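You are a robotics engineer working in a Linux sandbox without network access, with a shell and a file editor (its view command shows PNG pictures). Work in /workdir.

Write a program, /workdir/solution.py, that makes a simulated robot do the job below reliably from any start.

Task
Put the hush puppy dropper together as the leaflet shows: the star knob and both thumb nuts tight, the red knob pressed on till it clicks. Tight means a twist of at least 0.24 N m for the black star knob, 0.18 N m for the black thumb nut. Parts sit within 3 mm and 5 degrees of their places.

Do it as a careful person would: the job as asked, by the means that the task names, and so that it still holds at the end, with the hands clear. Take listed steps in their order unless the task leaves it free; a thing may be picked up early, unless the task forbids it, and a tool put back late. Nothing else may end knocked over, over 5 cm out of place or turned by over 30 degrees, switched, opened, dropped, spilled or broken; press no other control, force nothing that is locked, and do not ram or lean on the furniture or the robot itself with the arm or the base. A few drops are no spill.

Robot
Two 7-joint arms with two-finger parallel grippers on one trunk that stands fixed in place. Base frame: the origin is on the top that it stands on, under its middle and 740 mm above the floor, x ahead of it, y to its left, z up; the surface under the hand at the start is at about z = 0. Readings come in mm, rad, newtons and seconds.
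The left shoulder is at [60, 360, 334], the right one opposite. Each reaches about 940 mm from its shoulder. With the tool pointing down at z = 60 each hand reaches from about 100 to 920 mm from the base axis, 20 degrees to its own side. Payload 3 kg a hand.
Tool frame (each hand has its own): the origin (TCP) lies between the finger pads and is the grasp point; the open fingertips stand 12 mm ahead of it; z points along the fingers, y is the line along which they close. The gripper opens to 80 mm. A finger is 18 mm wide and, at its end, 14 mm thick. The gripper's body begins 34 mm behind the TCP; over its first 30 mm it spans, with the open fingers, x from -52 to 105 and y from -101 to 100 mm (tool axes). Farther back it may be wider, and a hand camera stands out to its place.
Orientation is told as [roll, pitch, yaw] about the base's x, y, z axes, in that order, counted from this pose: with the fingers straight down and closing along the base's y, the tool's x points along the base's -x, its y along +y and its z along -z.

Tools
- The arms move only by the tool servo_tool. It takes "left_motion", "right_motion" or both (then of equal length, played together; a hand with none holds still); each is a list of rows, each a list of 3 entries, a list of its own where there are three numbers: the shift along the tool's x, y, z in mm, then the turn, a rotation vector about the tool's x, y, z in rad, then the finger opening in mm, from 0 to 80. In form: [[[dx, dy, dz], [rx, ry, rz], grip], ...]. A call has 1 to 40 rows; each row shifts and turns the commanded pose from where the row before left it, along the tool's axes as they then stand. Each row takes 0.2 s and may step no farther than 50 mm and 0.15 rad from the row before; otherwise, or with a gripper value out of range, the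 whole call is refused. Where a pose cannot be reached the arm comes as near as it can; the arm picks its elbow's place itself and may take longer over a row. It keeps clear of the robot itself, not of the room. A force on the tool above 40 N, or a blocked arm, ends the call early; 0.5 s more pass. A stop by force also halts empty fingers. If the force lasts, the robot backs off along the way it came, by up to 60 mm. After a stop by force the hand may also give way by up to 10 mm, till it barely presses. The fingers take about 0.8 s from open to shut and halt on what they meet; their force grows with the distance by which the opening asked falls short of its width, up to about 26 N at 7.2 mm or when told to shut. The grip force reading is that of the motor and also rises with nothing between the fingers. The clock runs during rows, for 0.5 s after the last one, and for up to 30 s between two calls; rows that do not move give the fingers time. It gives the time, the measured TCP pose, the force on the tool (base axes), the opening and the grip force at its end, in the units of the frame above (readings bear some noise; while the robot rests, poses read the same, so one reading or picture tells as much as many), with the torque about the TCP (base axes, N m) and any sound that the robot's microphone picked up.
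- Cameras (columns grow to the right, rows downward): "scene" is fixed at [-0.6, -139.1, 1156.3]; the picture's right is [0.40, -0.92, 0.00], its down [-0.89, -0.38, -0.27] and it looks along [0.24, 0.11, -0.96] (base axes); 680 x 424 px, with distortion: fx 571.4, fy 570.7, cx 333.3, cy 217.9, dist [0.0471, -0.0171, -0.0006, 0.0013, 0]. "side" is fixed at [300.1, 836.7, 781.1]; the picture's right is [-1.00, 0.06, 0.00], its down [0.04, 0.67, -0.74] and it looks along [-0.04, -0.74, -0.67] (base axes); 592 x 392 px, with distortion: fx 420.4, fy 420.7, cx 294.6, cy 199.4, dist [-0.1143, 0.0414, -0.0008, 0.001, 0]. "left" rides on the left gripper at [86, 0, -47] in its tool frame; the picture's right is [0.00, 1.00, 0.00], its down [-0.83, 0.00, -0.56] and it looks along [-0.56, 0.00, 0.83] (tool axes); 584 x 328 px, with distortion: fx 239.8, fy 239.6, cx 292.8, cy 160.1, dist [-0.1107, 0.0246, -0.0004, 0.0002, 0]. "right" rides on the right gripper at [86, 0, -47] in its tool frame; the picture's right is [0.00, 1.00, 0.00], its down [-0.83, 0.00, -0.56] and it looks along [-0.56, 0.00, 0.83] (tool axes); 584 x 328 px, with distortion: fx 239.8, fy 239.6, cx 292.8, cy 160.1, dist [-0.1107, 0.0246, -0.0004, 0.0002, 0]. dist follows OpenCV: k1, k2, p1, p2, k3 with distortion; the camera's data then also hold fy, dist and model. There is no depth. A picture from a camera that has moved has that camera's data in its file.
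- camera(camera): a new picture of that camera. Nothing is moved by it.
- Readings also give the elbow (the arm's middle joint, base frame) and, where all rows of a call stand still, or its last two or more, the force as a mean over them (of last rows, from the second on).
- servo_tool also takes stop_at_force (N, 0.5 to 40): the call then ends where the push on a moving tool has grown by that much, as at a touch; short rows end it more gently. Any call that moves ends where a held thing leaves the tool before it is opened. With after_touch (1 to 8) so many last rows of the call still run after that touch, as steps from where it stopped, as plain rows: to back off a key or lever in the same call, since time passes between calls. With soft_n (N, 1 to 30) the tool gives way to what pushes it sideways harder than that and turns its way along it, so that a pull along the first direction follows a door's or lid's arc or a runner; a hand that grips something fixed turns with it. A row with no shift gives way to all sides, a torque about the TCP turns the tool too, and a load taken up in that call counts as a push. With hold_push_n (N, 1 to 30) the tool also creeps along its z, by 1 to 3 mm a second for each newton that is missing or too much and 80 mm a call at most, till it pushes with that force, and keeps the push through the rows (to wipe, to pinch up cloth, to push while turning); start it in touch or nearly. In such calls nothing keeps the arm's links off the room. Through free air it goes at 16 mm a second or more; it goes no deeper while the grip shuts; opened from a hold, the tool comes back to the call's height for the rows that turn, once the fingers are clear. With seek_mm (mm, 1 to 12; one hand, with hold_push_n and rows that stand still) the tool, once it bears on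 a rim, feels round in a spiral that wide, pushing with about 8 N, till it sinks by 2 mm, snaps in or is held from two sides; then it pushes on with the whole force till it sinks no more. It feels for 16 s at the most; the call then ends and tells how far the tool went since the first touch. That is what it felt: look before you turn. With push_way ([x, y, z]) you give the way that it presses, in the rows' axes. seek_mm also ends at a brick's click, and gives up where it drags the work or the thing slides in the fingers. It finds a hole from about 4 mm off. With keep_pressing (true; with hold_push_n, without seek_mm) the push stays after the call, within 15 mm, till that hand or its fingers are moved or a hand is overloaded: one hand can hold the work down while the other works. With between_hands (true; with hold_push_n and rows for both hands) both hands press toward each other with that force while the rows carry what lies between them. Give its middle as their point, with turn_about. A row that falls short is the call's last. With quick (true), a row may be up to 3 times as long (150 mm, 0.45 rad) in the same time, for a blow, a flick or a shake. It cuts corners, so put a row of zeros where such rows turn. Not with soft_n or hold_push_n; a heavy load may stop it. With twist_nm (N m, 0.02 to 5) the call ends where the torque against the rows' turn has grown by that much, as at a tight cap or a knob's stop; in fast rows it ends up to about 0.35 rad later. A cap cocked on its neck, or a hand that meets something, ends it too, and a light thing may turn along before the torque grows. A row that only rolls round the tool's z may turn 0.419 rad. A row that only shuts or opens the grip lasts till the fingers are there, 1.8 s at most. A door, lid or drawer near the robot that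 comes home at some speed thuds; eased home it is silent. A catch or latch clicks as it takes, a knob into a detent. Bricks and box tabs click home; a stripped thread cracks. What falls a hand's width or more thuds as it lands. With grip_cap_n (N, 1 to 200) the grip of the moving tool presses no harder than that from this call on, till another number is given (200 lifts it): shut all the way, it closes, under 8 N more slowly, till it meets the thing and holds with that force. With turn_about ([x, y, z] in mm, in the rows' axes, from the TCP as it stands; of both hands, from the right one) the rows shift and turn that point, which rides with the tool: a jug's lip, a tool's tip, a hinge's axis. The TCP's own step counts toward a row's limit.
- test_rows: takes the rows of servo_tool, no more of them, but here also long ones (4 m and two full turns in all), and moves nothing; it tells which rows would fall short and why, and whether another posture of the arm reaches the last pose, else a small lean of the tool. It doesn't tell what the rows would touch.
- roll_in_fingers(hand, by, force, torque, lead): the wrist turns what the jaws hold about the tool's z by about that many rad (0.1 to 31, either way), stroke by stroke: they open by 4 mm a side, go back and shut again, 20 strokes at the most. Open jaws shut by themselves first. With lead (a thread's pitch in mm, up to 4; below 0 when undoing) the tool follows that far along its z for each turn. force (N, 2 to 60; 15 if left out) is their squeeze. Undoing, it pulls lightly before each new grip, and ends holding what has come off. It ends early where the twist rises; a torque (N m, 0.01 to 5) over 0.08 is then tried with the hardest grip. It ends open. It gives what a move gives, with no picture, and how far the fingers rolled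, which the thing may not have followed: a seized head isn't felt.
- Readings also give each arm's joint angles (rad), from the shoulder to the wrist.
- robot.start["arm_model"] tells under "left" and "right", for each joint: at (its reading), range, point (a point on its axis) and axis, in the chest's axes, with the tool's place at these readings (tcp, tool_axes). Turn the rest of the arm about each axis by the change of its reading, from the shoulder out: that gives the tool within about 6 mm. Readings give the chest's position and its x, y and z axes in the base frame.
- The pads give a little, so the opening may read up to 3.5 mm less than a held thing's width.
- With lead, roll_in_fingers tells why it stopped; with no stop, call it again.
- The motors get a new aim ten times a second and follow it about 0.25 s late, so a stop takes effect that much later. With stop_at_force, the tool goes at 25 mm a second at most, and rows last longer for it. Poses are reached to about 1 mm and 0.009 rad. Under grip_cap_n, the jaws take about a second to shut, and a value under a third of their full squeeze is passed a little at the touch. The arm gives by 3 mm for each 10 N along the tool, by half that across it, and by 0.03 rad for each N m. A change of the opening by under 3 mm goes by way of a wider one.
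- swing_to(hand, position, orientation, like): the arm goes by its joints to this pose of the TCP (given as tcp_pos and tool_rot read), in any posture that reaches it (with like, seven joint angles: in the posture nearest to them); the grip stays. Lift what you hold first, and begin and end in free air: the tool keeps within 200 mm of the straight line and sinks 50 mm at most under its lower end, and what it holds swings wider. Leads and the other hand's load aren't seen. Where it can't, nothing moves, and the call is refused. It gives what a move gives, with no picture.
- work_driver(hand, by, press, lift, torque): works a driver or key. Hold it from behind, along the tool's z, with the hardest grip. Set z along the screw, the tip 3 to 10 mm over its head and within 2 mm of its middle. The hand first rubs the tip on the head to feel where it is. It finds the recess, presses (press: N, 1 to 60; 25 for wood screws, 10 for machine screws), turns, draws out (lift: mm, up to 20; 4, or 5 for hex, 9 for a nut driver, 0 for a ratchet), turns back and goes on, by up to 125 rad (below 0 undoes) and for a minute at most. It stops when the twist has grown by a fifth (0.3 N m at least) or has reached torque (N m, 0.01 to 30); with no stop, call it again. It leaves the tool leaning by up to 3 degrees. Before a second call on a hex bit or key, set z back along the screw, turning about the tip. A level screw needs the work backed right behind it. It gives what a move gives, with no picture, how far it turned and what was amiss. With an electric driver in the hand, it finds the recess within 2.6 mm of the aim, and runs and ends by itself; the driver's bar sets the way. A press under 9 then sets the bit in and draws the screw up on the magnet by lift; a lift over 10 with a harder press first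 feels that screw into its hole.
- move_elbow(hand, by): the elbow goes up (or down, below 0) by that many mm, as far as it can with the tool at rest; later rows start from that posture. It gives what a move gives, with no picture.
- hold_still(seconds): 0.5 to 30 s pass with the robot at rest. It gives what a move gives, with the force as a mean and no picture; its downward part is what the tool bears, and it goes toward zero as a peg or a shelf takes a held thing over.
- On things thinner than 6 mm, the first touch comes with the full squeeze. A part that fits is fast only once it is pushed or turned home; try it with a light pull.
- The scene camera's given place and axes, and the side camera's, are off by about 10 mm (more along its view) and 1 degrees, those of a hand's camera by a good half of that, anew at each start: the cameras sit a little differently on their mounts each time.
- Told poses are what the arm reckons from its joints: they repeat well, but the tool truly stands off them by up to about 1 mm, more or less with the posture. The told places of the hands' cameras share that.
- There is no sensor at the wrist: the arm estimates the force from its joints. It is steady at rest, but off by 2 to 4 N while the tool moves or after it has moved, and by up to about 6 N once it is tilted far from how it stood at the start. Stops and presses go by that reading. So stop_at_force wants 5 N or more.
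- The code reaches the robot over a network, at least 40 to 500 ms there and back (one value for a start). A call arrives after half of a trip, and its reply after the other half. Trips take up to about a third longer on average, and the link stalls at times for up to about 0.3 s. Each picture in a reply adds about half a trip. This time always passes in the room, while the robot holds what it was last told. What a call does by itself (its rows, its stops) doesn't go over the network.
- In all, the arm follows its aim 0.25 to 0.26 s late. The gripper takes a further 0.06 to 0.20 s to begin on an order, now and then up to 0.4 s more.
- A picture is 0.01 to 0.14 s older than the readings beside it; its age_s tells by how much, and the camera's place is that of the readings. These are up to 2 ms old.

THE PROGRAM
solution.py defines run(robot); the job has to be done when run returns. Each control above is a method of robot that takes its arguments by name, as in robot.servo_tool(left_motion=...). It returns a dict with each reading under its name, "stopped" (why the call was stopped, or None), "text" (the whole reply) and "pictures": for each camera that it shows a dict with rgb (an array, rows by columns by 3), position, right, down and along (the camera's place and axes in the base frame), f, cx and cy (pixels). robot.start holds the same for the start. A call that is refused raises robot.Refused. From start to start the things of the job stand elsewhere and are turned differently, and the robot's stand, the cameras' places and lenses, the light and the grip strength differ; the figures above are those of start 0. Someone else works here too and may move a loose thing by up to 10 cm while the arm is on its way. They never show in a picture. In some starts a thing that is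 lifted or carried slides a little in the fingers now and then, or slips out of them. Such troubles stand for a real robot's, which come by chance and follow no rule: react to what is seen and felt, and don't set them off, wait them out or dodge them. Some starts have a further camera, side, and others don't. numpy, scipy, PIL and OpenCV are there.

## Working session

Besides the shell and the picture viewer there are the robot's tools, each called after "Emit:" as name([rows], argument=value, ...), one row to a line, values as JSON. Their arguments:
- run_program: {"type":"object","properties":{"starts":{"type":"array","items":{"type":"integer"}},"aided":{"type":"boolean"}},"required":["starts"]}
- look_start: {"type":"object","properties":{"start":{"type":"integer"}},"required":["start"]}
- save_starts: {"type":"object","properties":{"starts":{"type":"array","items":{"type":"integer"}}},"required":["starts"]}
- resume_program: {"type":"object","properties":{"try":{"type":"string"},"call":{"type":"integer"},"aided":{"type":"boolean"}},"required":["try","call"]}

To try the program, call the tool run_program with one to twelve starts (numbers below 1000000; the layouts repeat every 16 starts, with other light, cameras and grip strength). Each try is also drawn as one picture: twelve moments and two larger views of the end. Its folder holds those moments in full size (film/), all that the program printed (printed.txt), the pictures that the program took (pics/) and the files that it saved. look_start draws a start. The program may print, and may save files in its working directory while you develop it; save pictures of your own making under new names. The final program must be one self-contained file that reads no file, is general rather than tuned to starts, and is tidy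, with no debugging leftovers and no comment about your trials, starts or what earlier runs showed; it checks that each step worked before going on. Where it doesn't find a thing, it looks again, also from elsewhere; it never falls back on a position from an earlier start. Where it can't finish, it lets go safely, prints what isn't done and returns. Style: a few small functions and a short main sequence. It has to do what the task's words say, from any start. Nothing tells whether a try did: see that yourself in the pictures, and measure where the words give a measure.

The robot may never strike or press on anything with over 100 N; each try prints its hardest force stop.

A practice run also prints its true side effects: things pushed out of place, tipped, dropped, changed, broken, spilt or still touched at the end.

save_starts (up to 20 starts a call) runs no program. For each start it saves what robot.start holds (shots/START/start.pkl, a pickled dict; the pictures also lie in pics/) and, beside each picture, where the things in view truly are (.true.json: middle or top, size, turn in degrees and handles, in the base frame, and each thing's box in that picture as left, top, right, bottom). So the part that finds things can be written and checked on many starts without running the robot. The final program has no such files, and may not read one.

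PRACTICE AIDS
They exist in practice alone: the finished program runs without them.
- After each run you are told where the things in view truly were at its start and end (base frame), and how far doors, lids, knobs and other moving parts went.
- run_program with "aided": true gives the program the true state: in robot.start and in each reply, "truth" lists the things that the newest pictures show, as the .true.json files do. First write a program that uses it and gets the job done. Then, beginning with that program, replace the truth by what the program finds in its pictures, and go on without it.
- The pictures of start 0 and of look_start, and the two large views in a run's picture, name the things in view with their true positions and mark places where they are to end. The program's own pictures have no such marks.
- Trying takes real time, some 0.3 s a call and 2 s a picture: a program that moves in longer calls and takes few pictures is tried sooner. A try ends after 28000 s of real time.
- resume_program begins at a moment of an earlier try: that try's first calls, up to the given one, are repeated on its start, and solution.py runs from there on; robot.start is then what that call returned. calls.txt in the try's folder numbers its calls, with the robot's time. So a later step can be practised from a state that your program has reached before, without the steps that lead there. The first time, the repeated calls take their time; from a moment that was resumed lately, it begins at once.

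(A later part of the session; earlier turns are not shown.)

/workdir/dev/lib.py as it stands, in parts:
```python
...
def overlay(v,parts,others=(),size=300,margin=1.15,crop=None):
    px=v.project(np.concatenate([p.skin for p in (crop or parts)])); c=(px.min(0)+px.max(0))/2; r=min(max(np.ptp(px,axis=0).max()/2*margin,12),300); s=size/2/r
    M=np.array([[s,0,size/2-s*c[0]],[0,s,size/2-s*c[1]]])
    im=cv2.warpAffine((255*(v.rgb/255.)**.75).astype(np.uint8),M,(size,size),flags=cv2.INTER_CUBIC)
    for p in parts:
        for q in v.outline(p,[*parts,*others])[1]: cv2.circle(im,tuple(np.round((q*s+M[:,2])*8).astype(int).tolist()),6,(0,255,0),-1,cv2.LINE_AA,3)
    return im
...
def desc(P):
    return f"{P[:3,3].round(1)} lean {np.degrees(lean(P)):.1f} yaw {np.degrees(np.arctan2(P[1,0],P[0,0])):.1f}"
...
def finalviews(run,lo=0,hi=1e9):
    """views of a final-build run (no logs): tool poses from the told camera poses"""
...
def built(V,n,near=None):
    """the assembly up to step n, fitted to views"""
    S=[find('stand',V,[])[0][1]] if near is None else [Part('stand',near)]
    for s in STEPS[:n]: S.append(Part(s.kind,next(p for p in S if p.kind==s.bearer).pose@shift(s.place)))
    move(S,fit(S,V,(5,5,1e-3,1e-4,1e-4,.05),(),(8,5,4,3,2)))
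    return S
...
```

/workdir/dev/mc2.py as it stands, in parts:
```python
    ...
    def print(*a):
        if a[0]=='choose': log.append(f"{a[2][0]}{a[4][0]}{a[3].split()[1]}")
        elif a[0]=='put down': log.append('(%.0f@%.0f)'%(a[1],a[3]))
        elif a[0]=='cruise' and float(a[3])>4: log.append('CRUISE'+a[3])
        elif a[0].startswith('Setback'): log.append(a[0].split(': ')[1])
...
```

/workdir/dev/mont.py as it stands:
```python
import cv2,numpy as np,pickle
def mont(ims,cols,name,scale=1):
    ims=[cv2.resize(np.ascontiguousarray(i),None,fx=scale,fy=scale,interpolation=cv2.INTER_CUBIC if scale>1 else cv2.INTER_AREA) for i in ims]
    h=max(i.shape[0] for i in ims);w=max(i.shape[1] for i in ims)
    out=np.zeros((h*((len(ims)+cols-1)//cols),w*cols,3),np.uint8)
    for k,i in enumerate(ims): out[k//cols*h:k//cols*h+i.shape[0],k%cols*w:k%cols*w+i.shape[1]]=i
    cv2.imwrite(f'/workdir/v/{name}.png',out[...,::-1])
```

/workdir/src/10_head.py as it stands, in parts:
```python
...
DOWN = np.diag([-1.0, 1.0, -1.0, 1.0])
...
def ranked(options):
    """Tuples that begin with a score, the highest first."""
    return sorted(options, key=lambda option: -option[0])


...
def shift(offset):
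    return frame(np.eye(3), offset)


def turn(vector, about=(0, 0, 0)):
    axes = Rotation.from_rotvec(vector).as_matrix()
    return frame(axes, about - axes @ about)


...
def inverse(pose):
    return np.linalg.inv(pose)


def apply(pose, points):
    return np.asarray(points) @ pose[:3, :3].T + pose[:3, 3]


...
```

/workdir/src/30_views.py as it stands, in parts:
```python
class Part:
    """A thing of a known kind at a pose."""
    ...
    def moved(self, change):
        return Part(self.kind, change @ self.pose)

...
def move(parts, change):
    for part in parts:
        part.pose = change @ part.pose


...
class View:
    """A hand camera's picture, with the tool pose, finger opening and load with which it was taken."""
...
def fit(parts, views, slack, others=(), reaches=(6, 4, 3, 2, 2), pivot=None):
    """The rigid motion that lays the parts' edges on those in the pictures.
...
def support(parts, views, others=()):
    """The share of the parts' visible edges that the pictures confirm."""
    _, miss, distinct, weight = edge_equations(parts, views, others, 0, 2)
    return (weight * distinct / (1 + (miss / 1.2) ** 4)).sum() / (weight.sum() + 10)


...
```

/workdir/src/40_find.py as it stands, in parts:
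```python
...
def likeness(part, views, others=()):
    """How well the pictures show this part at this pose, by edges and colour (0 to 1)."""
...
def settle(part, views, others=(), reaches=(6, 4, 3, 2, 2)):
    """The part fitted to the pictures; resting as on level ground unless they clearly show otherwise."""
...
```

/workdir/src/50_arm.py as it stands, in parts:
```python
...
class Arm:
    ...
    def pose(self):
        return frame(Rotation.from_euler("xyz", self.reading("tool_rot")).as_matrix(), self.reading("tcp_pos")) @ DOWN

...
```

View /workdir/v/a.png

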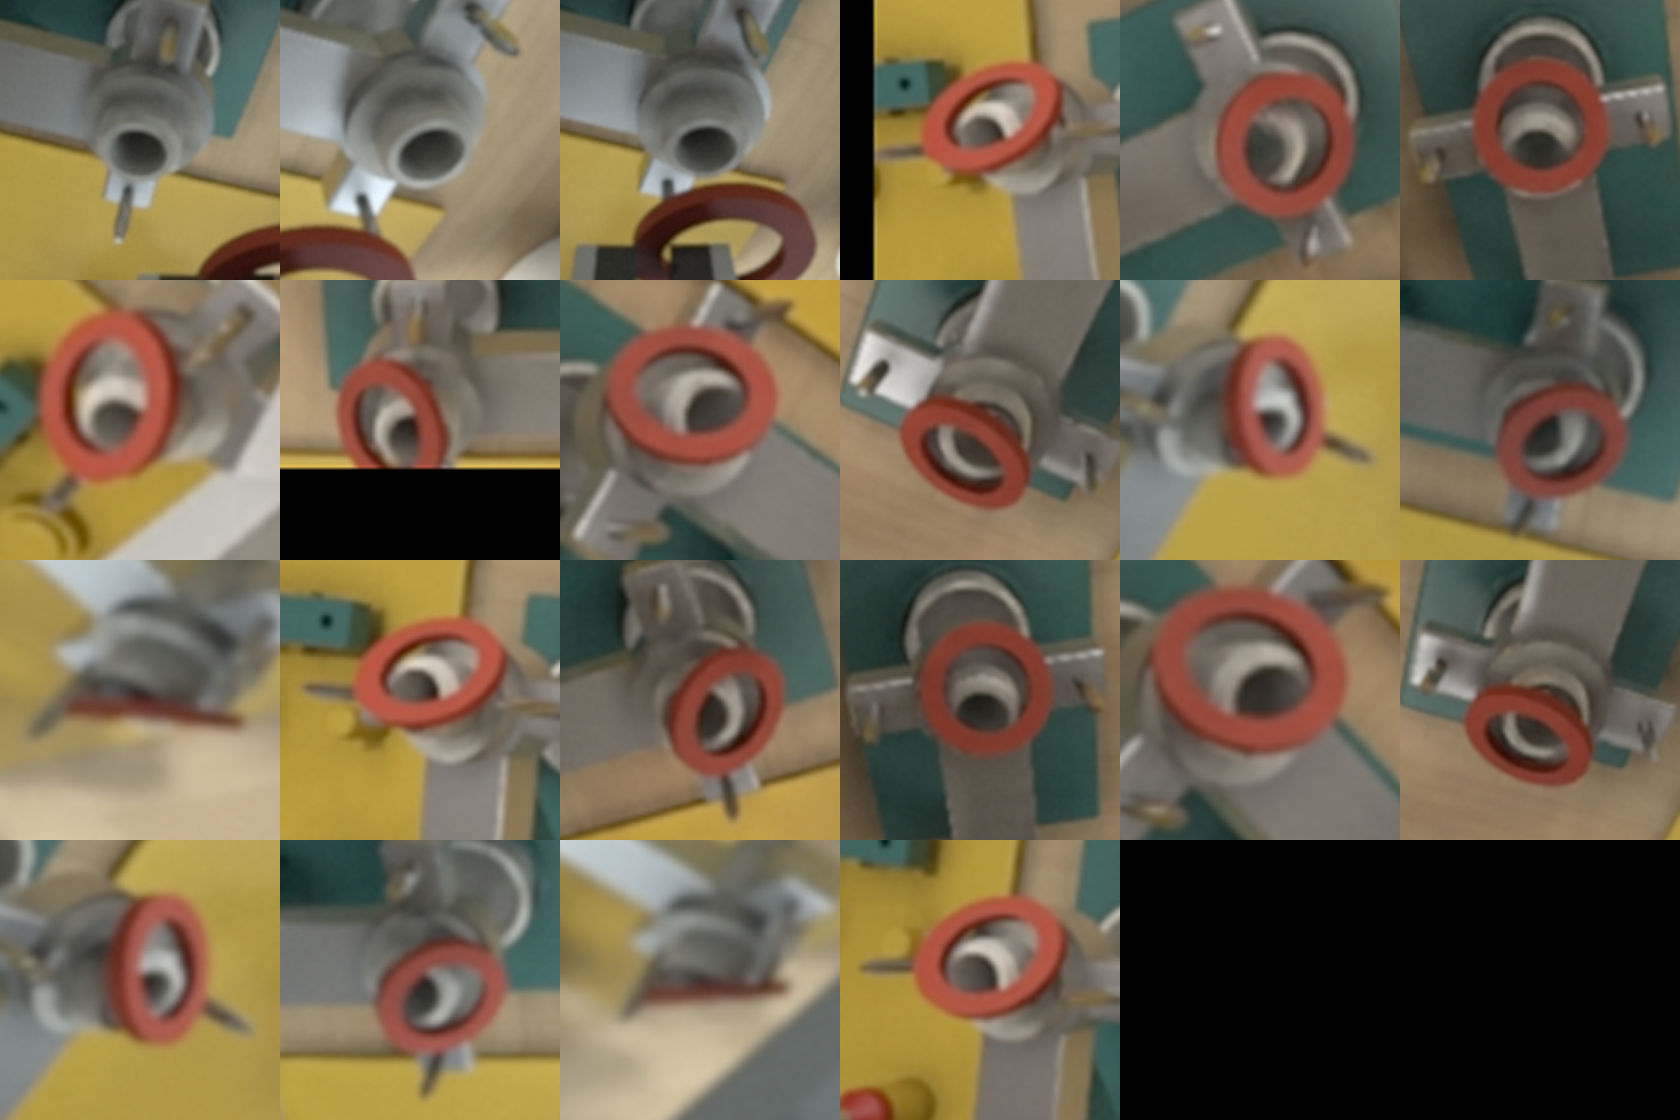

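```bash
cd /workdir && export OMP_NUM_THREADS=1 OPENBLAS_NUM_THREADS=1; cat > dev/t97.py <<'E'
exec(open('/workdir/dev/lib.py').read())
V=finalviews('028_start99',680,720)
ims=[]
for v in V:
    w=View(v.picture,np.eye(4),8.7 if v.call>700 else 80.,inverse(v.tool)@v.pose)
    if v.call>700:
        o=[]
        for sg in (1,-1):
            for a in (-.2,0,.2):
              for b in (-.2,0,.2):
                p=Part('ring',turn((a,b,0),(0,0,10))@shift((0,sg*18.6,13.5))@DOWN)
                p=p.moved(fit([p],[w],(3,.5,1,.3,.3,.01),(),(8,5,3,2,2),pivot=np.array([0,0,10.]))); o.append((support([p],[w]),p))
        s,p=ranked(o)[0]; print(v.call,round(s,2),p.centre,p.pose[:3,2], desc(v.tool))
        ims.append(overlay(w,[p],size=400,margin=1.6))
    else: ims.append(cv2.resize(v.rgb,(400,225)))
mont(ims,4,'a')
E
python3 dev/t97.py; grep -h "load" runs/027_start*/log.txt | head -0; for r in runs/02[567]_*; do sed -n '/===== 4 /,/===== 5 /p' $r/log.txt | grep -e Setback -e felt -e "seated ring" | cut -d' ' -f3- | cut -c1-42 | uniq | tr '\n' '|'; echo; done | cut -c1-200
```

```text
703 0.71 [-1.36 18.46 10.66] [ 0.02 -0.01 -1.  ] [394.2 -82.1  70.9] lean 179.4 yaw -76.9
712 0.79 [-1.41 18.46 10.79] [ 0.01 -0.01 -1.  ] [321.5 191.1 191.7] lean 179.5 yaw -72.6
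716 0.61 [ 0.03 18.06 12.77] [ 0.05  0.06 -1.  ] [407.3 218.1 192.5] lean 179.5 yaw -72.6
719 0.6 [-0.   18.09 12.75] [ 0.04  0.06 -1.  ] [363.7 205.5 178.6] lean 179.5 yaw -72.6
felt [ 0.43  0.27 14.25] [-0.9  0.7  1.1]|seated ring [ 0.89 -0.58 -1.42] 0.77 at [2|
Setback with the ring: the ring slipped ou|felt [-0.44  0.27 12.83] [ 1.5 -0.3  2.3]|seated ring [ 0.6   0.68 -0.63] 0.84 at [3|
felt [ 0.06  0.32 11.91] [ 1.7 -2.  -0.4]|seated ring [-0.07 -0.56 -0.33] 0.89 at [2|
felt [-0.42 -0.14 12.66] [ 1.3 -1.1 -1.1]|seated ring [ 0.59  0.46 -0.37] 0.83 at [3|
felt [ 0.83 -0.28 12.12] [-0.7  1.1 -0.2]|seated ring [ 0.58  0.64 -0.69] 0.80 at [3|
felt [ 0.25  0.17 13.09] [ 0.8 -0.2  2.8]|seated ring [-0.76 -0.43 -0.98] 0.84 at [3|
Setback with the ring: the ring slipped ou|felt [-0.1   0.39 15.04] [-0.2  3.1 -0.2]|seated ring [ 0.22 -0.3  -0.79] 0.86 at [3|

felt [-0.65 -0.25 13.07] [0.1 0.3 3.6]|seated ring [-0.2   0.34 -1.16] 0.78 at [3|
Setback with the ring: the fingers missed |felt [-0.76 -0.23 12.46] [ 1.8 -0.6  3.8]|seated ring [ 0.41  0.33 -0.44] 0.86 at [2|
Setback with the ring: the ring slipped ou|felt [ 0.45  0.1  13.2 ] [-1.9 -0.8  2.5]|seated ring [-0.52  0.14 -0.87] 0.83 at [3|
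felt [-0.17 -0.19 13.43] [1.4 0.3 2.6]|seated ring [ 0.66  0.1  -0.6 ] 0.81 at [3|
Setback with the ring: the ring slipped ou|felt [ 0.15 -0.06 12.6 ] [-1.4  0.   0. ]|seated ring [ 0.05  0.18 -1.3 ] 0.80 at [3|
Setback with the ring: the ring slipped ou|Setback with the ring: no hand can get at |
felt [-0.25  0.68 13.55] [-1.1 -2.4  2.4]|seated ring [-0.29 -0.25 -1.13] 0.83 at [3|
felt [-0.26  0.41 12.41] [0.2 0.2 1.4]|seated ring [-0.53 -0.18 -0.76] 0.83 at [3|
felt [ 0.44  0.05 12.76] [1.1 1.5 1.6]|seated ring [ 0.03 -0.05 -0.27] 0.83 at [3|
felt [-0.78  0.55 13.68] [-0.4 -0.4  4.3]|seated ring [-0.37  0.2  -0.8 ] 0.85 at [3|
felt [-0.11 -0.18 13.29] [ 1.1 -1.1  3.5]|seated ring [ 0.5   0.36 -0.29] 0.88 at [3|
felt [ 0.16 -0.02 13.08] [-1.3  0.8  4.4]|seated ring [-0.92  0.22 -1.31] 0.76 at [3|
felt [ 0.06 -0.29 11.77] [ 0.2  1.2 -1.1]|seated ring [ 0.29  0.45 -0.77] 0.79 at [3|
felt [-0.06  0.09 13.31] [-1.7 -0.3  1.8]|seated ring [-0.84  0.44 -0.85] 0.89 at [3|
felt [-0.11 -0.53 12.62] [1.4 1.2 0.5]|seated ring [-0.63 -0.14 -0.81] 0.81 at [3|
felt [-0.33 -0.52 12.82] [ 0.7 -0.2  1.3]|seated ring [ 0.04  0.26 -0.91] 0.81 at [3|
Setback with the ring: the ring slipped ou|felt [ 0.33  0.2  12.79] [-2.   1.5  4.6]|seated ring [ 0.33  0.62 -1.04] 0.76 at [3|
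felt [-0.26 -0.33 13.77] [ 0.5 -0.4  3.5]|seated ring [-0.1   0.16 -0.36] 0.82 at [3|
felt [-0.4  -0.02 13.33] [-0.4 -3.1  3.1]|seated ring [-0.49  0.42 -0.51] 0.87 at [2|
felt [ 0.24  0.29 14.17] [0.3 0.  2.1]|seated ring [-0.23  0.28 -0.21] 0.89 at [2|
felt [ 0.24  0.85 13.49] [ 0.7 -2.4  3.6]|seated ring [-0.28  0.12 -0.68] 0.83 at [3|
Setback with the ring: the ring slipped ou|felt [ 0.26  0.   12.89] [-0.3  2.5  3.5]|seated ring [ 0.71  0.35 -0.12] 0.82 at [2|
```

View /workdir/v/a.png

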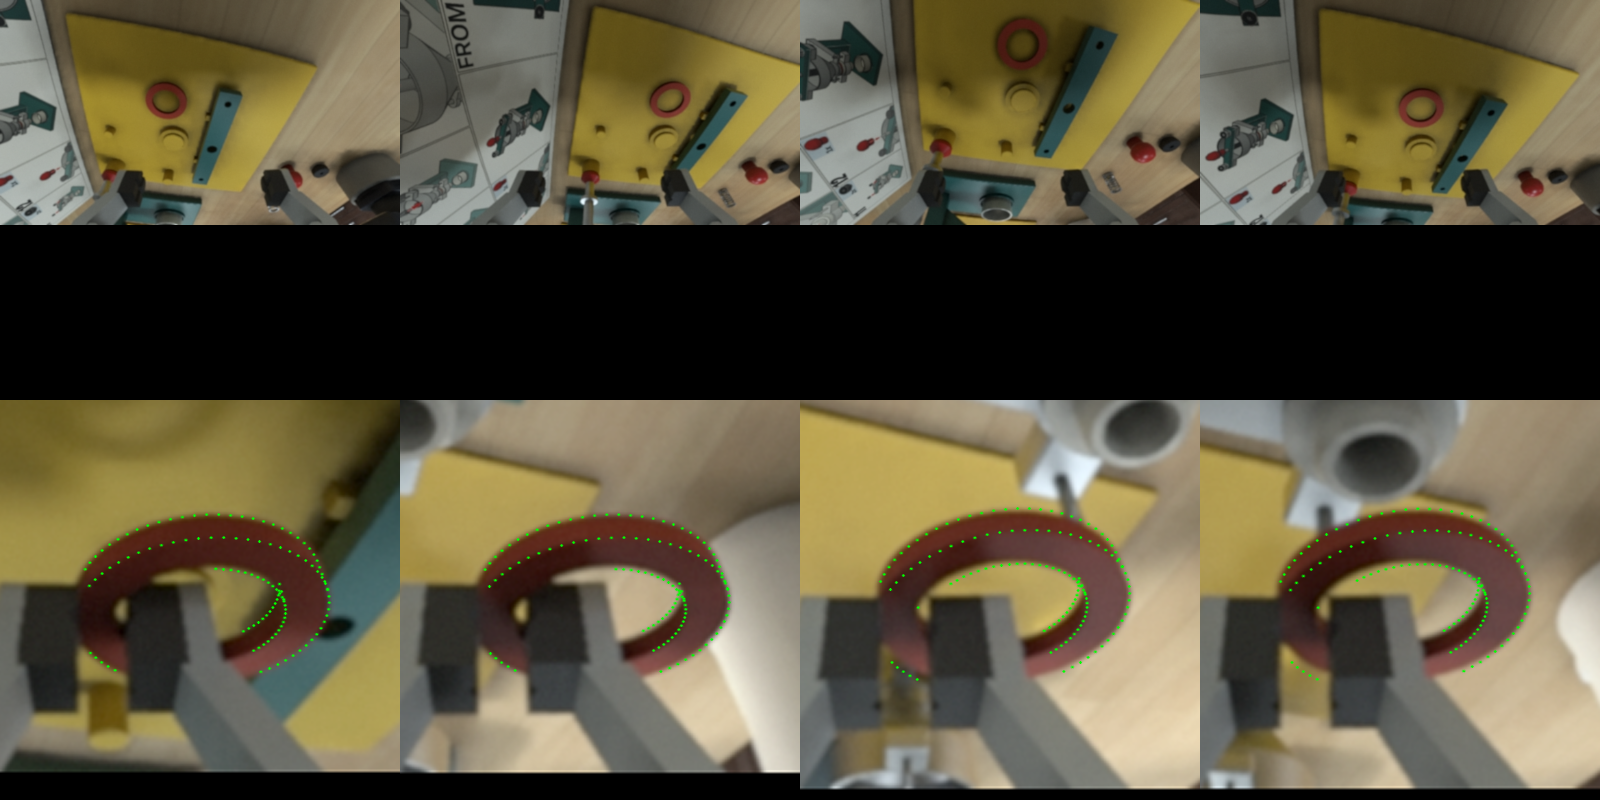

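```bash
cd /workdir && export OMP_NUM_THREADS=1 OPENBLAS_NUM_THREADS=1; cat > dev/t98.py <<'E'
exec(open('/workdir/dev/lib.py').read())
V=finalviews('028_start101',0,460)
S=built(V[:15],0); print(desc(S[0].pose))
print([v.call for v in V[15:]])
ims=[]
for v in V[18:][::2][:36]:
    im=cv2.resize(v.rgb,(292,164),interpolation=cv2.INTER_AREA); cv2.putText(im,str(v.call),(3,15),0,.5,(0,255,0),1); ims.append(im)
mont(ims,6,'a')
E
python3 dev/t98.py
```

```text
pads [-1.24 -0.06  0.35] 1199
pads [ 0.18  0.32 -0.36] 2370
[357.2  76.1  -0.5] lean 0.0 yaw 88.3
[138, 142, 146, 150, 159, 170, 173, 183, 186, 196, 199, 209, 212, 227, 242, 246, 250, 253, 262, 273, 276, 286, 290, 293, 304, 308, 313, 316, 324, 335, 339, 342, 353, 357, 360, 370, 375, 379, 382, 390, 396, 400, 403, 413, 417, 420, 431, 435, 439, 442, 450, 460]
```

View /workdir/v/a.png

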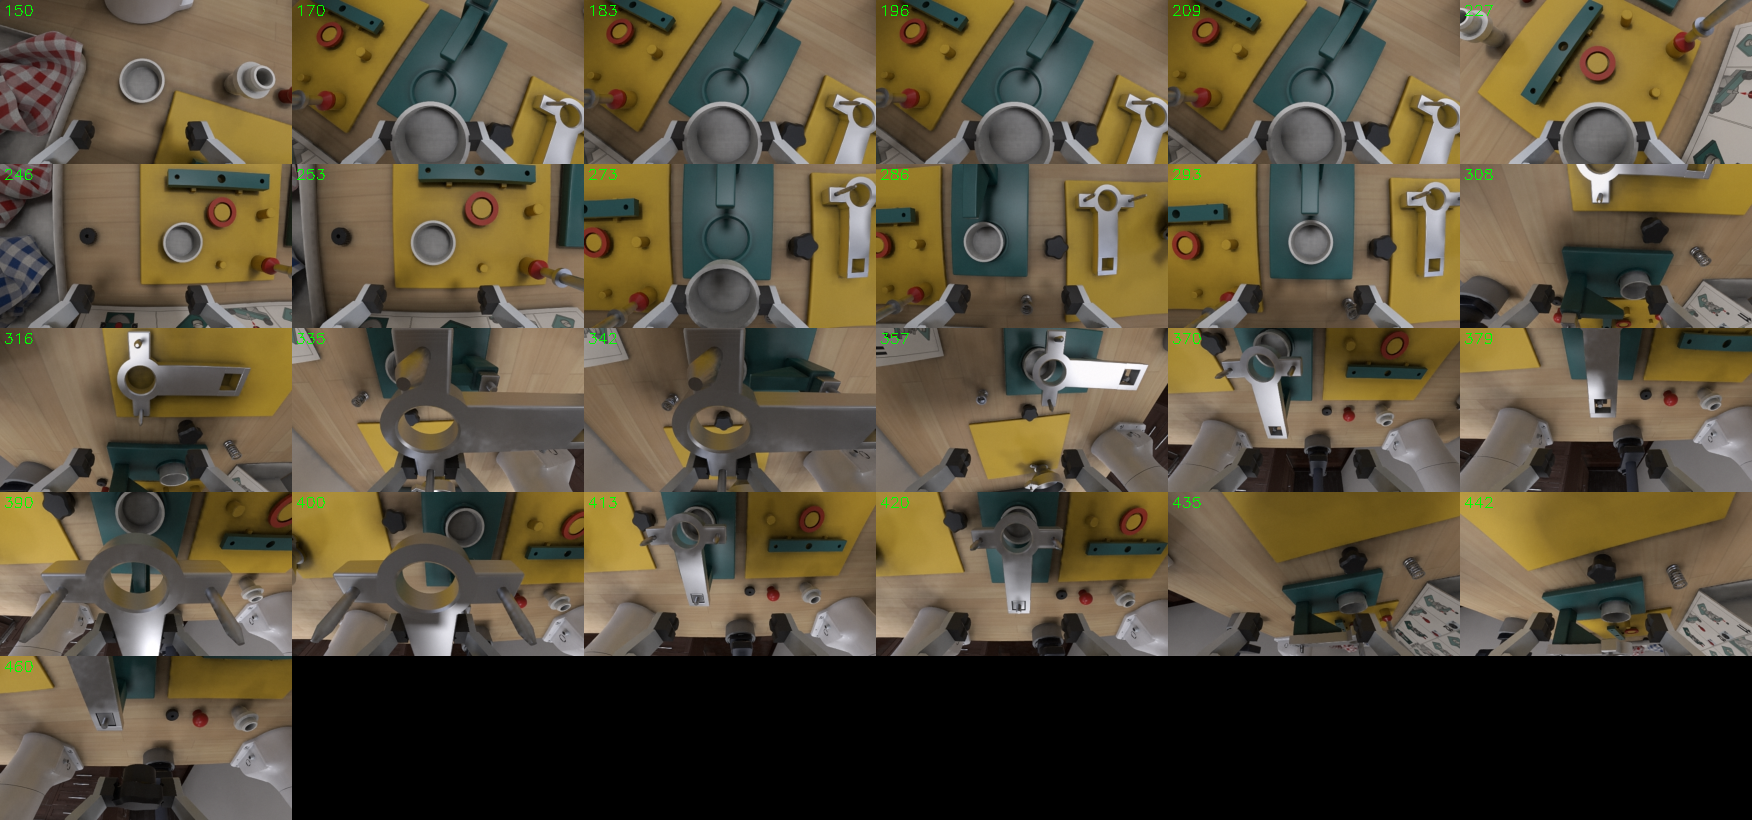

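```bash
cd /workdir && for r in 027_start78 025_start44 023_start38 023_start35; do grep -h -B5 "P tight" runs/$r/log.txt | grep -v "^--" | sed 's/ (.* hand): the torque.*//' | cut -c1-140; done | head -80; cat dev/truth.py | sed -n 1,60p
```

```text
[370 512] P shut [442.2 190.2 127.5] q7 -2.50 yaw -162 w 34.6 [-0.3 -5.5  0.9] -0.16 | [444.0, 190.0, 118.0] -2.0 0 (14.0, 0)
[371 513] STOP servo_tool stopped in row 3
[371 513] P turn True [442.5 190.  127.5] q7 -2.22 yaw -179 w 34.9 [-2.2 -3.2  1.3] -0.17 | [444.0, 190.0, 118.0] 7.0 0 (14.0, 0)
[375 518] P shut [443.  190.  127.6] q7 -2.22 yaw -179 w 34.9 [ 0.  -5.7  0.6] -0.29 | [444.0, 190.0, 118.0] 7.0 0 (14.0, 0)
[376 524] STOP servo_tool stopped in row 20
[376 524] P tight [443.1 190.2 127.4] q7 -1.41 yaw 131 w 34.2 [-0.5 -0.8 -1.1] -0.41 | [444.0, 190.0, 118.0] -33.0 0 (14.0, 0)
[940 1272] P shut [326.1 144.2 224.9] q7 -2.58 yaw -149 w 26.9 [ 0.   0.3 -1. ] -0.13 | [326.0, 144.0, 214.0] -139.0 0 (77.0, 0)
[941 1274] STOP servo_tool stopped in row 4
[941 1274] P turn True [326.5 144.7 224.9] q7 -1.67 yaw 157 w 25.6 [ 0.6 -1.  -1.1] -0.03 | [327.0, 144.0, 214.0] -179.0 0 (78.0, 0)
[945 1278] P shut [326.4 144.7 225.2] q7 -2.68 yaw -143 w 26.9 [0.3 0.6 0.9] -0.27 | [327.0, 144.0, 214.0] -179.0 0 (78.0, 0)
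[946 1281] STOP servo_tool stopped in row 9
[946 1281] P tight [326.6 144.6 225.1] q7 -2.33 yaw -163 w 25.9 [ 0.2 -1.2 -0.2] -0.14 | [326.0, 144.0, 214.0] 180.0 0 (77.0, 0)
[1076 1463] P shut [355.5 280.8 224.1] q7 -2.71 yaw -139 w 27.2 [ 0.8 -0.6 -0.1] -0.28 | [356.0, 281.0, 214.0] 83.0 0 (78.0, 0)
[1077 1464] STOP servo_tool stopped in row 5
[1077 1464] P turn True [355.8 281.  223.6] q7 -1.67 yaw 158 w 25.4 [-0.3 -1.6 -0.9] -0.18 | [357.0, 280.0, 214.0] 47.0 0 (77.0, 0)
[1081 1469] P shut [356.  281.7 225.5] q7 -2.89 yaw -127 w 27.0 [-0.5 -0.5 -1.1] -0.11 | [356.0, 281.0, 214.0] 47.0 0 (78.0, 0)
[1082 1472] STOP servo_tool stopped in row 14
[1082 1472] P tight [356.  281.2 225.5] q7 -2.37 yaw -159 w 25.8 [ 1.5 -0.1 -1. ] -0.02 | [356.0, 281.0, 214.0] 47.0 0 (78.0, 0)
[350 521] P shut [318.3 -21.7 127.7] q7 0.68 yaw -20 w 35.1 [ 0.4  5.2 -0.5] 0.05 | [318.0, -22.0, 118.0] -17.0 0 (164.0, 0)
[351 522] STOP servo_tool stopped in row 3
[351 522] P turn True [318.5 -21.9 127.7] q7 0.41 yaw -36 w 34.2 [-0.5  2.4  0.3] 0.02 | [318.0, -22.0, 118.0] -21.0 0 (164.0, 0)
[355 527] P shut [317.9 -21.3 127.2] q7 0.39 yaw -36 w 34.2 [-0.4  5.3  1.4] 0.02 | [318.0, -22.0, 118.0] -21.0 0 (164.0, 0)
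[356 529] STOP servo_tool stopped in row 4
[356 529] P tight [318.  -21.2 127.2] q7 0.24 yaw -45 w 34.2 [1.2 3.4 0.6] -0.28 | [318.0, -22.0, 118.0] -30.0 0 (164.0, 0)
[1021 1473] P shut [200.5 -68.4 225.1] q7 1.40 yaw 9 w 26.2 [-0.8  2.8 -0.7] 0.03 | [201.0, -69.0, 214.0] -65.0 0 (-103.0, 0)
[1022 1476] STOP servo_tool stopped in row 11
[1022 1476] P turn True [201.  -68.7 224.6] q7 -2.60 yaw 138 w 25.4 [0.1 2.6 0.6] -0.05 | [201.0, -69.0, 213.0] 70.0 1 (-102.0, 1)
[1026 1482] P shut [201.1 -67.8 225. ] q7 1.30 yaw 3 w 25.4 [-1.6  2.1  0. ] -0.05 | [202.0, -68.0, 214.0] 70.0 0 (-102.0, 0)
[1027 1485] STOP servo_tool stopped in row 7
[1027 1485] P tight [200.6 -67.7 224.8] q7 1.03 yaw -12 w 25.4 [-0.9  2.7  0.1] -0.18 | [201.0, -68.0, 214.0] 56.0 1 (-104.0, 1)
[1177 1724] P shut [230.7  69.2 225.2] q7 -2.77 yaw -134 w 25.8 [2.4 1.6 2.7] 0.03 | [231.0, 69.0, 214.0] -108.0 0 (-102.0, 0)
[1178 1725] STOP servo_tool stopped in row 3
[1178 1725] P turn True [230.2  68.7 224.4] q7 -2.18 yaw -169 w 26.0 [ 1.5 -2.1 -0.9] -0.1 | [231.0, 69.0, 214.0] -142.0 1 (-101.0, 1)
[1182 1730] P shut [230.8  68.7 224.3] q7 -2.95 yaw -124 w 25.8 [0.5 0.3 0.5] 0.09 | [231.0, 68.0, 214.0] -142.0 0 (-102.0, 0)
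[1183 1736] STOP servo_tool stopped in row 19
[1183 1736] P tight [231.2  68.7 224.1] q7 -2.10 yaw -173 w 25.8 [ 1.7 -1.4 -2.3] 0.03 | [232.0, 69.0, 214.0] -146.0 1 (-104.0, 1)
[352 547] P shut [452.5 190.2 127.4] q7 -2.77 yaw -144 w 34.3 [ 2.2 -3.3  0.9] -0.2 | [454.0, 190.0, 119.0] 76.0 0 (-43.0, 0)
[353 550] STOP servo_tool stopped in row 10
[353 550] P turn True [453.2 190.5 126.5] q7 0.48 yaw 10 w 34.0 [-1.2 -0.1  0.5] -0.01 | [454.0, 190.0, 118.0] -127.0 0 (-43.0, 0)
[357 556] P shut [452.9 190.4 127.5] q7 -2.95 yaw -133 w 34.6 [ 1.4 -1.3  1.4] -0.16 | [454.0, 190.0, 118.0] -126.0 0 (-43.0, 0)
[358 560] STOP servo_tool stopped in row 8
[358 560] P tight [453.1 190.6 127.3] q7 -2.66 yaw -151 w 34.0 [0.7 0.2 0.6] -0.27 | [454.0, 190.0, 118.0] -136.0 0 (-43.0, 0)
[923 1356] P shut [339.8 135.6 224.1] q7 -2.69 yaw -143 w 25.1 [-0.3  0.7  0.4] 0.01 | [340.0, 135.0, 214.0] 105.0 0 (-98.0, 0)
[924 1360] STOP servo_tool stopped in row 11
[924 1360] P turn True [339.4 135.2 223.5] q7 1.42 yaw -23 w 25.1 [ 0.4 -0.4  0.6] 0.24 | [340.0, 135.0, 214.0] -135.0 0 (-98.0, 0)
[928 1366] P shut [339.6 135.4 224.3] q7 -2.69 yaw -143 w 26.7 [1.6 0.1 1.2] 0.01 | [340.0, 135.0, 214.0] -135.0 0 (-98.0, 0)
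[929 1371] STOP servo_tool stopped in row 17
[929 1371] P tight [339.9 135.7 224.1] q7 -2.00 yaw 177 w 25.1 [2.5 0.  0.7] -0.06 | [340.0, 136.0, 214.0] -161.0 0 (-98.0, 0)
[1054 1568] P shut [358.4 274.5 224.7] q7 -2.85 yaw -131 w 25.4 [1.2 0.5 0.7] 0.23 | [359.0, 275.0, 214.0] 74.0 0 (-98.0, 0)
[1055 1569] STOP servo_tool stopped in row 3
[1055 1569] P turn True [358.8 274.3 224.6] q7 -2.38 yaw -159 w 25.4 [-0.1 -1.1  0. ] 0.03 | [361.0, 275.0, 214.0] 42.0 2 (-97.0, 2)
[1059 1574] P shut [358.4 274.1 224.8] q7 -2.88 yaw -129 w 26.7 [0.1 1.3 0.8] 0.11 | [359.0, 274.0, 214.0] 42.0 0 (-97.0, 0)
[1060 1575] STOP servo_tool stopped in row 3
[1060 1575] P tight [359.2 273.9 224.8] q7 -2.83 yaw -133 w 26.7 [-0.1  1.9 -0.9] -0.2 | [360.0, 273.0, 214.0] 40.0 0 (-99.0, 0)
[488 698] P shut [449.8 201.1 127.9] q7 0.91 yaw 30 w 34.4 [ 1.2 -0.1  1.5] -0.13 | [450.0, 201.0, 118.0] 69.0 0 (-74.0, 0)
[489 699] STOP servo_tool stopped in row 3
[489 699] P turn True [450.2 201.7 128.2] q7 0.42 yaw 2 w 34.4 [ 2.6  0.8 -0.3] -0.53 | [451.0, 201.0, 118.0] 44.0 0 (-74.0, 0)
[493 703] P shut [449.4 201.7 128. ] q7 0.43 yaw 2 w 34.4 [1.  3.7 0.3] -0.21 | [451.0, 201.0, 118.0] 45.0 0 (-74.0, 0)
[494 704] STOP servo_tool stopped in row 3
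[494 704] P tight [449.9 201.8 127.9] q7 0.36 yaw -2 w 34.4 [1.8 0.9 0.4] -0.05 | [451.0, 201.0, 118.0] 44.0 0 (-74.0, 0)
[1052 1426] P shut [346.1 132.8 225.3] q7 -2.83 yaw -138 w 27.2 [-3.3  0.6 -2. ] -0.14 | [346.0, 133.0, 214.0] -96.0 0 (-90.0, 0)
[1053 1427] STOP servo_tool stopped in row 4
[1053 1427] P turn True [347.  132.2 225.4] q7 -1.69 yaw 156 w 25.6 [ 0.1 -0.7 -2.1] -0.15 | [345.0, 133.0, 214.0] -137.0 1 (-89.0, 1)
[1057 1432] P shut [346.3 132.4 225.2] q7 -2.97 yaw -129 w 27.2 [-1.9 -2.1 -2.4] 0.0 | [347.0, 133.0, 214.0] -137.0 0 (-89.0, 0)
[1058 1436] STOP servo_tool stopped in row 15
[1058 1436] P tight [346.  132.2 224.8] q7 -2.38 yaw -163 w 25.6 [ 1.8 -1.9 -3.2] -0.11 | [345.0, 132.0, 213.0] -139.0 1 (-90.0, 1)
[1195 1641] P shut [343.8 273.9 223.7] q7 -2.72 yaw -139 w 26.0 [-0.6 -1.6 -2.4] -0.01 | [343.0, 274.0, 213.0] 68.0 1 (-90.0, 1)
[1196 1642] STOP servo_tool stopped in row 3
[1196 1642] P turn True [345.  273.3 223.6] q7 -2.19 yaw -171 w 25.6 [-0.6  0.2  0.7] -0.12 | [346.0, 274.0, 213.0] 36.0 1 (-90.0, 1)
[1200 1646] P shut [344.2 272.7 224.8] q7 -2.67 yaw -141 w 27.2 [ 1.5 -2.4 -1.4] -0.11 | [345.0, 273.0, 214.0] 36.0 1 (-90.0, 1)
[1201 1650] STOP servo_tool stopped in row 12
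[1201 1650] P tight [344.2 273.4 224.4] q7 -2.21 yaw -169 w 25.6 [ 0.1 -1.2 -1.5] -0.01 | [345.0, 274.0, 213.0] 35.0 1 (-90.0, 1)

_NAMES={'dropper stand':'stand','white drip cup':'cup','hopper arm':'arm','white nozzle':'nozzle','red sealing ring':'ring','batter hopper':'hopper','valve plunger':'plunger','valve spring':'spring','teal bridge':'bridge','black star knob':'star knob','black thumb nut':'thumb nut','red lift knob':'red knob'}
_MID={'stand':(0,35,58.5),'arm':(0,49.5,22),'cup':(0,0,13),'nozzle':(0,0,28),'ring':(0,0,2.5),'hopper':(0,0,51.5),'plunger':(0,0,64),'spring':(0,0,16.2),'bridge':(0,0,5),'star knob':(0,0,14),'thumb nut':(0,0,7),'red knob':(0,0,18.6)}
def truthparts(things):
    out=[]
    for t in things:
        if t['name'] in _NAMES:
            k=_NAMES[t['name']]; p=Part(k,shift(t['centre'])@turn(Z*np.radians(t.get('yaw',0)))@shift(-np.array(_MID[k]))); p.tilt=t.get('tilt',0); p.mid=np.array(t['centre'],float); out.append(p)
    return out
_TRUTH=[None]
def versus(part):
    s=f"at {part.pose[:3,3].round(1)} lean {np.degrees(lean(part.pose)):.1f}"
    P=[p for p in truthparts(_TRUTH[0] or []) if p.kind==part.kind]
    if P:
        m=apply(part.pose,_MID[part.kind]); p=min(P,key=lambda p:norm(p.mid-m)); s+=f" | err {(m-p.mid).round(1)} tilt {p.tilt:.0f}"
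    return s
def said(reply):
    return ' / '.join(l for l in reply['text'].split('\n') if not l.startswith(('left','right','chest','time_s')))[:400]
def keep(*a):
    if '_NOW' in globals():
        with open('keep.pkl','ab') as f: _pk.dump((_NOW[0],*a),f)
def probe(tag,arm,part):
    P=[t for t in _TRUTH[0] or [] if _NAMES.get(t['name'])==part.kind]
    t=min(P,key=lambda t:norm(t['centre']-part.centre)) if P else {}
    H=[(t['yaw'],t['tilt']) for t in _TRUTH[0] or [] if t['name'] in('batter hopper',)]
    print('P',tag,arm.pose[:3,3],'q7 %.2f'%arm.reading('joint angles')[6],'yaw %.0f'%np.degrees(arm.reading('tool_rot')[2]),'w',arm.width,arm.reading('ft_force'),arm.reading('wrist_torque')[2],'|',*[t.get(k) for k in('centre','yaw','tilt')],*H)
def staircase(arm,part,grasp):
    about=inverse(grasp)[:3,3]
    for T in globals().get('STAIRS',(0.45,)):
        arm.grip(arm.hold.opening); arm.roll(arm.reading('joint angles')[6]-0.5,0,about); arm.grip(0); probe('pre',arm,part)
        stop=arm.roll(1.0,0,about,0.05,twist_nm=T); probe(f'T {T} {bool(stop)}',arm,part)
def truth_now():
    try:
        T = {p.kind: p for p in truthparts(_TRUTH[0])}; S = inverse(T['stand'].pose)
        yaw = lambda k: np.degrees(np.arctan((S @ T[k].pose)[1, 0] / (S @ T[k].pose)[0, 0])).round()
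        return f"| arm {yaw('arm')} nozzle {apply(S, T['nozzle'].mid)[0]:.1f} hopper {apply(S, T['hopper'].mid)[0]:.1f} yaw {yaw('hopper')} bridge {apply(S, T['bridge'].mid)[0]:.1f}"
    except Exception: return ''
```

```bash
cd /workdir && export OMP_NUM_THREADS=1 OPENBLAS_NUM_THREADS=1; cat > dev/t99.py <<'E'
exec(open('/workdir/dev/lib.py').read())
run='028_start107'
S0=built(finalviews(run,0,130),0)
for lo,hi in ((890,900),(940,950),(1012,1020),(1100,1111),(1119,1127)):
    V=finalviews(run,lo,hi)
    S=built(V,9,S0[0].pose); G=[p for p in S if p.kind not in('stand','cup','star knob')]
    move(G,fit(G,V,(5,5,1e-3,1e-4,1e-4,.05),S,(8,5,3,2)))
    H=S[6]
    for x in (69,-69):
        o=[]
        for h in (0,2.5,5):
            p=settle(Part('thumb nut',H.pose@shift((x,0,90+h))),V,S); o.append(f"{apply(inverse(H.pose),p.pose[:3,3])-(x,0,90)} {likeness(p,V,S):.2f}")
        print(lo,x,*o)
E
python3 dev/t99.py
```

```text
pads [ 0.18  0.48 -0.11] 1115
pads [0.18 0.26 0.09] 2258
890 69 [ 0.68  0.39 -2.38] 0.46 [0.55 0.07 7.01] 0.79 [0.55 0.04 6.99] 0.79
890 -69 [3.4  5.41 3.21] 0.07 [3.17 5.87 3.57] 0.07 [-3.54  0.41  4.52] 0.04
940 69 [ 0.39 -1.13  3.38] 0.71 [ 0.38 -1.18  3.46] 0.71 [ 0.38 -1.23  3.52] 0.71
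940 -69 [-4.11 -1.88 -4.37] 0.06 [ 0.06 -6.17  6.52] 0.03 [-1.35 -3.56  5.98] 0.03
1012 69 [ 0.57 -0.38  2.57] 0.61 [-0.84  1.15  4.63] 0.74 [-0.8   1.12  4.61] 0.73
1012 -69 [-0.62  2.35 -1.03] 0.36 [-0.42  1.59  7.52] 0.75 [-0.42  1.59  7.52] 0.75
1100 69 [-0.35 -1.1   3.82] 0.64 [-0.33 -1.09  3.83] 0.63 [-0.25 -1.04  3.74] 0.63
1100 -69 [ 0.08 -1.16  1.03] 0.64 [ 0.09 -1.15  1.02] 0.64 [ 0.07 -1.07  0.95] 0.65
1119 69 [-0.05 -0.61  3.66] 0.67 [-0.06 -0.62  3.67] 0.67 [-0.05 -0.62  3.66] 0.67
1119 -69 [-0.16 -0.07  1.12] 0.69 [-0.16 -0.08  1.11] 0.66 [-0.18 -0.08  1.1 ] 0.67
```

```bash
cd /workdir && cat dev/ed.py; cat dev/t80.py | head -60; cat dev/state.py; grep -l "slipped" runs/02[3-7]*/log.txt | tr '\n' ' '; sed -n 1,200p src/10_head.py
```

```text
def _p(f): return '/workdir/'+f if '/' in f else f'/workdir/src/{f}.py'
def sub(f,a,b):
    f=_p(f); s=open(f).read(); assert s.count(a)==1,(f,a,s.count(a)); open(f,'w').write(s.replace(a,b))
def between(f,a,b,new):
    f=_p(f); s=open(f).read(); i=s.index(a); j=s.index(b,i) if b else len(s); open(f,'w').write(s[:i]+new+s[j:])
# drops: where the hand was, its speed, and where the part came to rest
exec(open('/workdir/dev/lib.py').read())
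import re
for f in sorted(glob.glob('/workdir/runs/*/log.txt')):
    run=f.split('/')[3]; ev=[(int(m[1]),m[2]) for l in open(f) if (m:=re.match(r'\[(\d+) .*: the (.*) slipped out',l))]
    if not ev: continue
    C=calls(run)
    for c,kind in ev:
        n,k,r=C[c]; h=k.get('hand') or ('left' if 'left_motion' in k else 'right' if 'right_motion' in k else None)
        g=max(i for i in range(c) if 'grip_cap_n' in C[i][1]); h='left' if 'left_motion' in C[g][1] else 'right'
        prev=next(C[i][2] for i in range(c-1,0,-1) if 'left_tcp_pos' in C[i][2])
        def at(r,near): 
            P=[t for t in r.get('truth',[]) if _NAMES.get(t['name'])==kind]
            return min(P,key=lambda t:norm(np.subtract(t['centre'],near))) if P else None
        p0,p1=np.array(prev[h+'_tcp_pos']),np.array(r[h+'_tcp_pos'])
        later=[t for i in range(c,min(c+30,len(C))) if (t:=at(C[i][2],p1))]
        rows=k.get(h+'_motion',[]); v=max([norm(x[0]) for x in rows],default=0)*5
        print(run,kind,n[:5],'+%.0fs'%(r['time_s']-C[g][2]['time_s']),'v%.0f'%v,'from',np.round(C[g][2][h+'_tcp_pos']),p0.round(),p1.round(),'->',(np.round(later[-1]['centre']),later[-1].get('tilt')) if later else None, 'd=%.0f'%norm((later[-1]['centre']-p1)[:2]) if later else '')
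__name__='x'
exec(open('/workdir/dev/t48.py').read())
def state(run,i,lo,hi,fresh=False):
    """the room after the survey whose views lie between two calls"""
    w=fromck(run,i); fn=f'/workdir/runs/{run}/state{hi}.pkl'
    if fresh or not os.path.exists(fn):
        V=runviews(run,lo,hi); earlier,w.room.loose=[p for p in w.room.loose if p.kind!=STEPS[i].kind],[]; w.find_missing(V,earlier)
        for part in earlier:
            if w.lacking(part.kind) and not overlap(part,w.room.things()): w.room.loose.append(part)
        w.room.chart(V)
        pickle.dump({k:[(p.kind,p.pose) for p in v] if isinstance(v,list) else v for k,v in vars(w.room).items()},open(fn,'wb'))
    for k,v in pickle.load(open(fn,'rb')).items(): setattr(w.room,k,[Part(*p) for p in v] if isinstance(v,list) else v)
    return w
def plot(w,marks=(),s=4):
    r=w.room; im=np.zeros(TABLE.shape[:2]+(3,),np.uint8); im[r.bare]=(150,120,80); im[r.floor>0]=(190,170,40)
    H=np.zeros(TABLE.shape[:2]); R=H.copy(); ij=tuple(((r.unseen-TABLE[0,0])[:,:2].T/CELL).round().astype(int)); np.maximum.at(H,ij,r.unseen[:,2]); np.maximum.at(R,ij,r.unseen[:,2]*(r.risk>1))
    H,R=(ndimage.maximum_filter(a,3) for a in (H,R)); im[H>0]=np.stack([R*.9,0*H+30,60+H*.7],-1)[H>0]
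    im=cv2.resize(im,None,fx=s,fy=s,interpolation=cv2.INTER_NEAREST)
    px=lambda p:tuple((((np.asarray(p)-TABLE[0,0])[1::-1]/CELL+.5)*s).round().astype(int).tolist())
    for p in r.things():
        for q in p.skin: cv2.circle(im,px(q),0,(255,255,255))
    for q in r.leaflet: cv2.circle(im,px(q),1,(int(q[2]*.9),120,120))
    for q,c in marks: cv2.circle(im,px(q),4,c,-1)
    return im[::-1,::-1]
CASES=[('026_start58',4,595,702),('026_start65',7,700,802),('026_start68',7,813,915),('026_start63',11,1509,1606)]
def parts_cost(w,arm,hold,tool,part):
    r=w.room; boxes=low,high,wanted=hand_boxes(hold.width,hold.opening)
    corners=np.array([np.where(pick,low,high)*(1,side,1) for *pick,side in product((0,1),(0,1),(0,1),(1,-1))]); placed=apply(tool,corners)
    fl=((placed[...,2]-r.lookup(r.floor,placed))/wanted).min(); g=hand_gaps(boxes,tool,r.obstacles(part))
    return dict(reach=w.planner.reaching(arm,tool[None])[0],floor=gap_cost(2*fl),wall=gap_cost((TABLE[-1,0,0]-placed[...,0].max())/20),solid=gap_cost(g.min()),unseen=r.risk[hand_gaps(boxes,tool,r.unseen)<1].sum())
def why(w,part,n=4):
    poses=part.pose@spins(part.kind)
    if part.kind in REVERSIBLE: poses=np.concatenate([poses,poses@turn(np.pi*X,part.shape.centre)])
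    for hold in [h for h in HOLDS if h.kind==part.kind]:
        T=(poses@hold.grasps[0][:,None]).reshape(-1,4,4); T=T[lean(T)>1.9]; c=w.room.crowding(T,hold.width,hold.opening,part)
        for arm in w.arms:
            tot=c+np.minimum(w.planner.reaching(arm,T),300)
            for i in np.argsort(tot)[:n]: print(hold.width,arm.side,T[i,:3,3].round(),T[i,:3,2].round(1),{k:round(float(v),1) for k,v in parts_cost(w,arm,hold,T[i],part).items()},'effort %.1f'%w.planner.effort(arm,hold,T[i][None],part)[0])
runs/023_start34/log.txt runs/023_start35/log.txt runs/023_start36/log.txt runs/023_start42/log.txt runs/025_start39/log.txt runs/025_start44/log.txt runs/025_start50/log.txt runs/026_start53/log.txt runs/026_start57/log.txt runs/026_start58/log.txt runs/026_start61/log.txt runs/026_start63/log.txt runs/026_start65/log.txt runs/026_start68/log.txt runs/027_start58/log.txt runs/027_start68/log.txt runs/027_start72/log.txt runs/027_start76/log.txt runs/027_start80/log.txt """Assembles the hush puppy dropper in the order of its leaflet.

The hand cameras are calibrated on a survey of the table. Parts are found by fitting
their shapes to the pictures, and are measured again before each grasp, in the hand
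and once seated. Lengths are in mm, angles in rad, poses are 4 x 4 matrices.
"""
from collections import namedtuple
from functools import cache, cached_property
from itertools import combinations, product

import cv2
import numpy as np
from scipy import ndimage
from scipy.optimize import least_squares
from scipy.spatial import cKDTree
from scipy.spatial.distance import cdist
from scipy.spatial.transform import Rotation
from scipy.special import expit

X, Y, Z = np.eye(3)
DOWN = np.diag([-1.0, 1.0, -1.0, 1.0])
norm = np.linalg.norm


class Setback(Exception):
    """An action did not have the intended result."""


class Refusal(Setback):
    """The robot did not take an order."""


def cheapest(options):
    """Of tuples that begin with a cost, the cheapest."""
    return min(options, key=lambda option: option[0])


def ranked(options):
    """Tuples that begin with a score, the highest first."""
    return sorted(options, key=lambda option: -option[0])


# ---------------------------------------------------------------- geometry

def frame(axes, origin):
    axes, origin = np.asarray(axes, float), np.asarray(origin, float)
    pose = np.zeros(np.broadcast_shapes(axes.shape[:-2], origin.shape[:-1]) + (4, 4))
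    pose[..., :3, :3], pose[..., :3, 3], pose[..., 3, 3] = axes, origin, 1
    return pose


def shift(offset):
    return frame(np.eye(3), offset)


def turn(vector, about=(0, 0, 0)):
    axes = Rotation.from_rotvec(vector).as_matrix()
    return frame(axes, about - axes @ about)


def turn_vector(pose):
    return Rotation.from_matrix(pose[..., :3, :3]).as_rotvec()


def inverse(pose):
    return np.linalg.inv(pose)


def apply(pose, points):
    return np.asarray(points) @ pose[:3, :3].T + pose[:3, 3]


def unit(vectors):
    return vectors / np.maximum(norm(vectors, axis=-1, keepdims=True), 1e-9)


def angles(count):
    return np.arange(count) * 2 * np.pi / count


def lean(pose):
    """The angle between a pose's z axis and the vertical."""
    return np.arccos(np.clip(pose[..., 2, 2], -1, 1))


def between(start, end, fractions):
    """Poses on the straight way from start to end."""
    fractions = np.asarray(fractions)[..., None]
    poses = start @ turn(fractions * turn_vector(inverse(start) @ end))
    poses[..., :3, 3] += fractions * (end[:3, 3] - start[:3, 3])
    return poses


def steps(start, end, length, angle):
    """The way from start to end, cut into steps of at most this length and angle."""
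    change = inverse(start) @ end
    count = int(max(norm(change[:3, 3]) / length, norm(turn_vector(change)) / angle)) + 1
    return between(start, end, np.arange(1, count + 1) / count)
```

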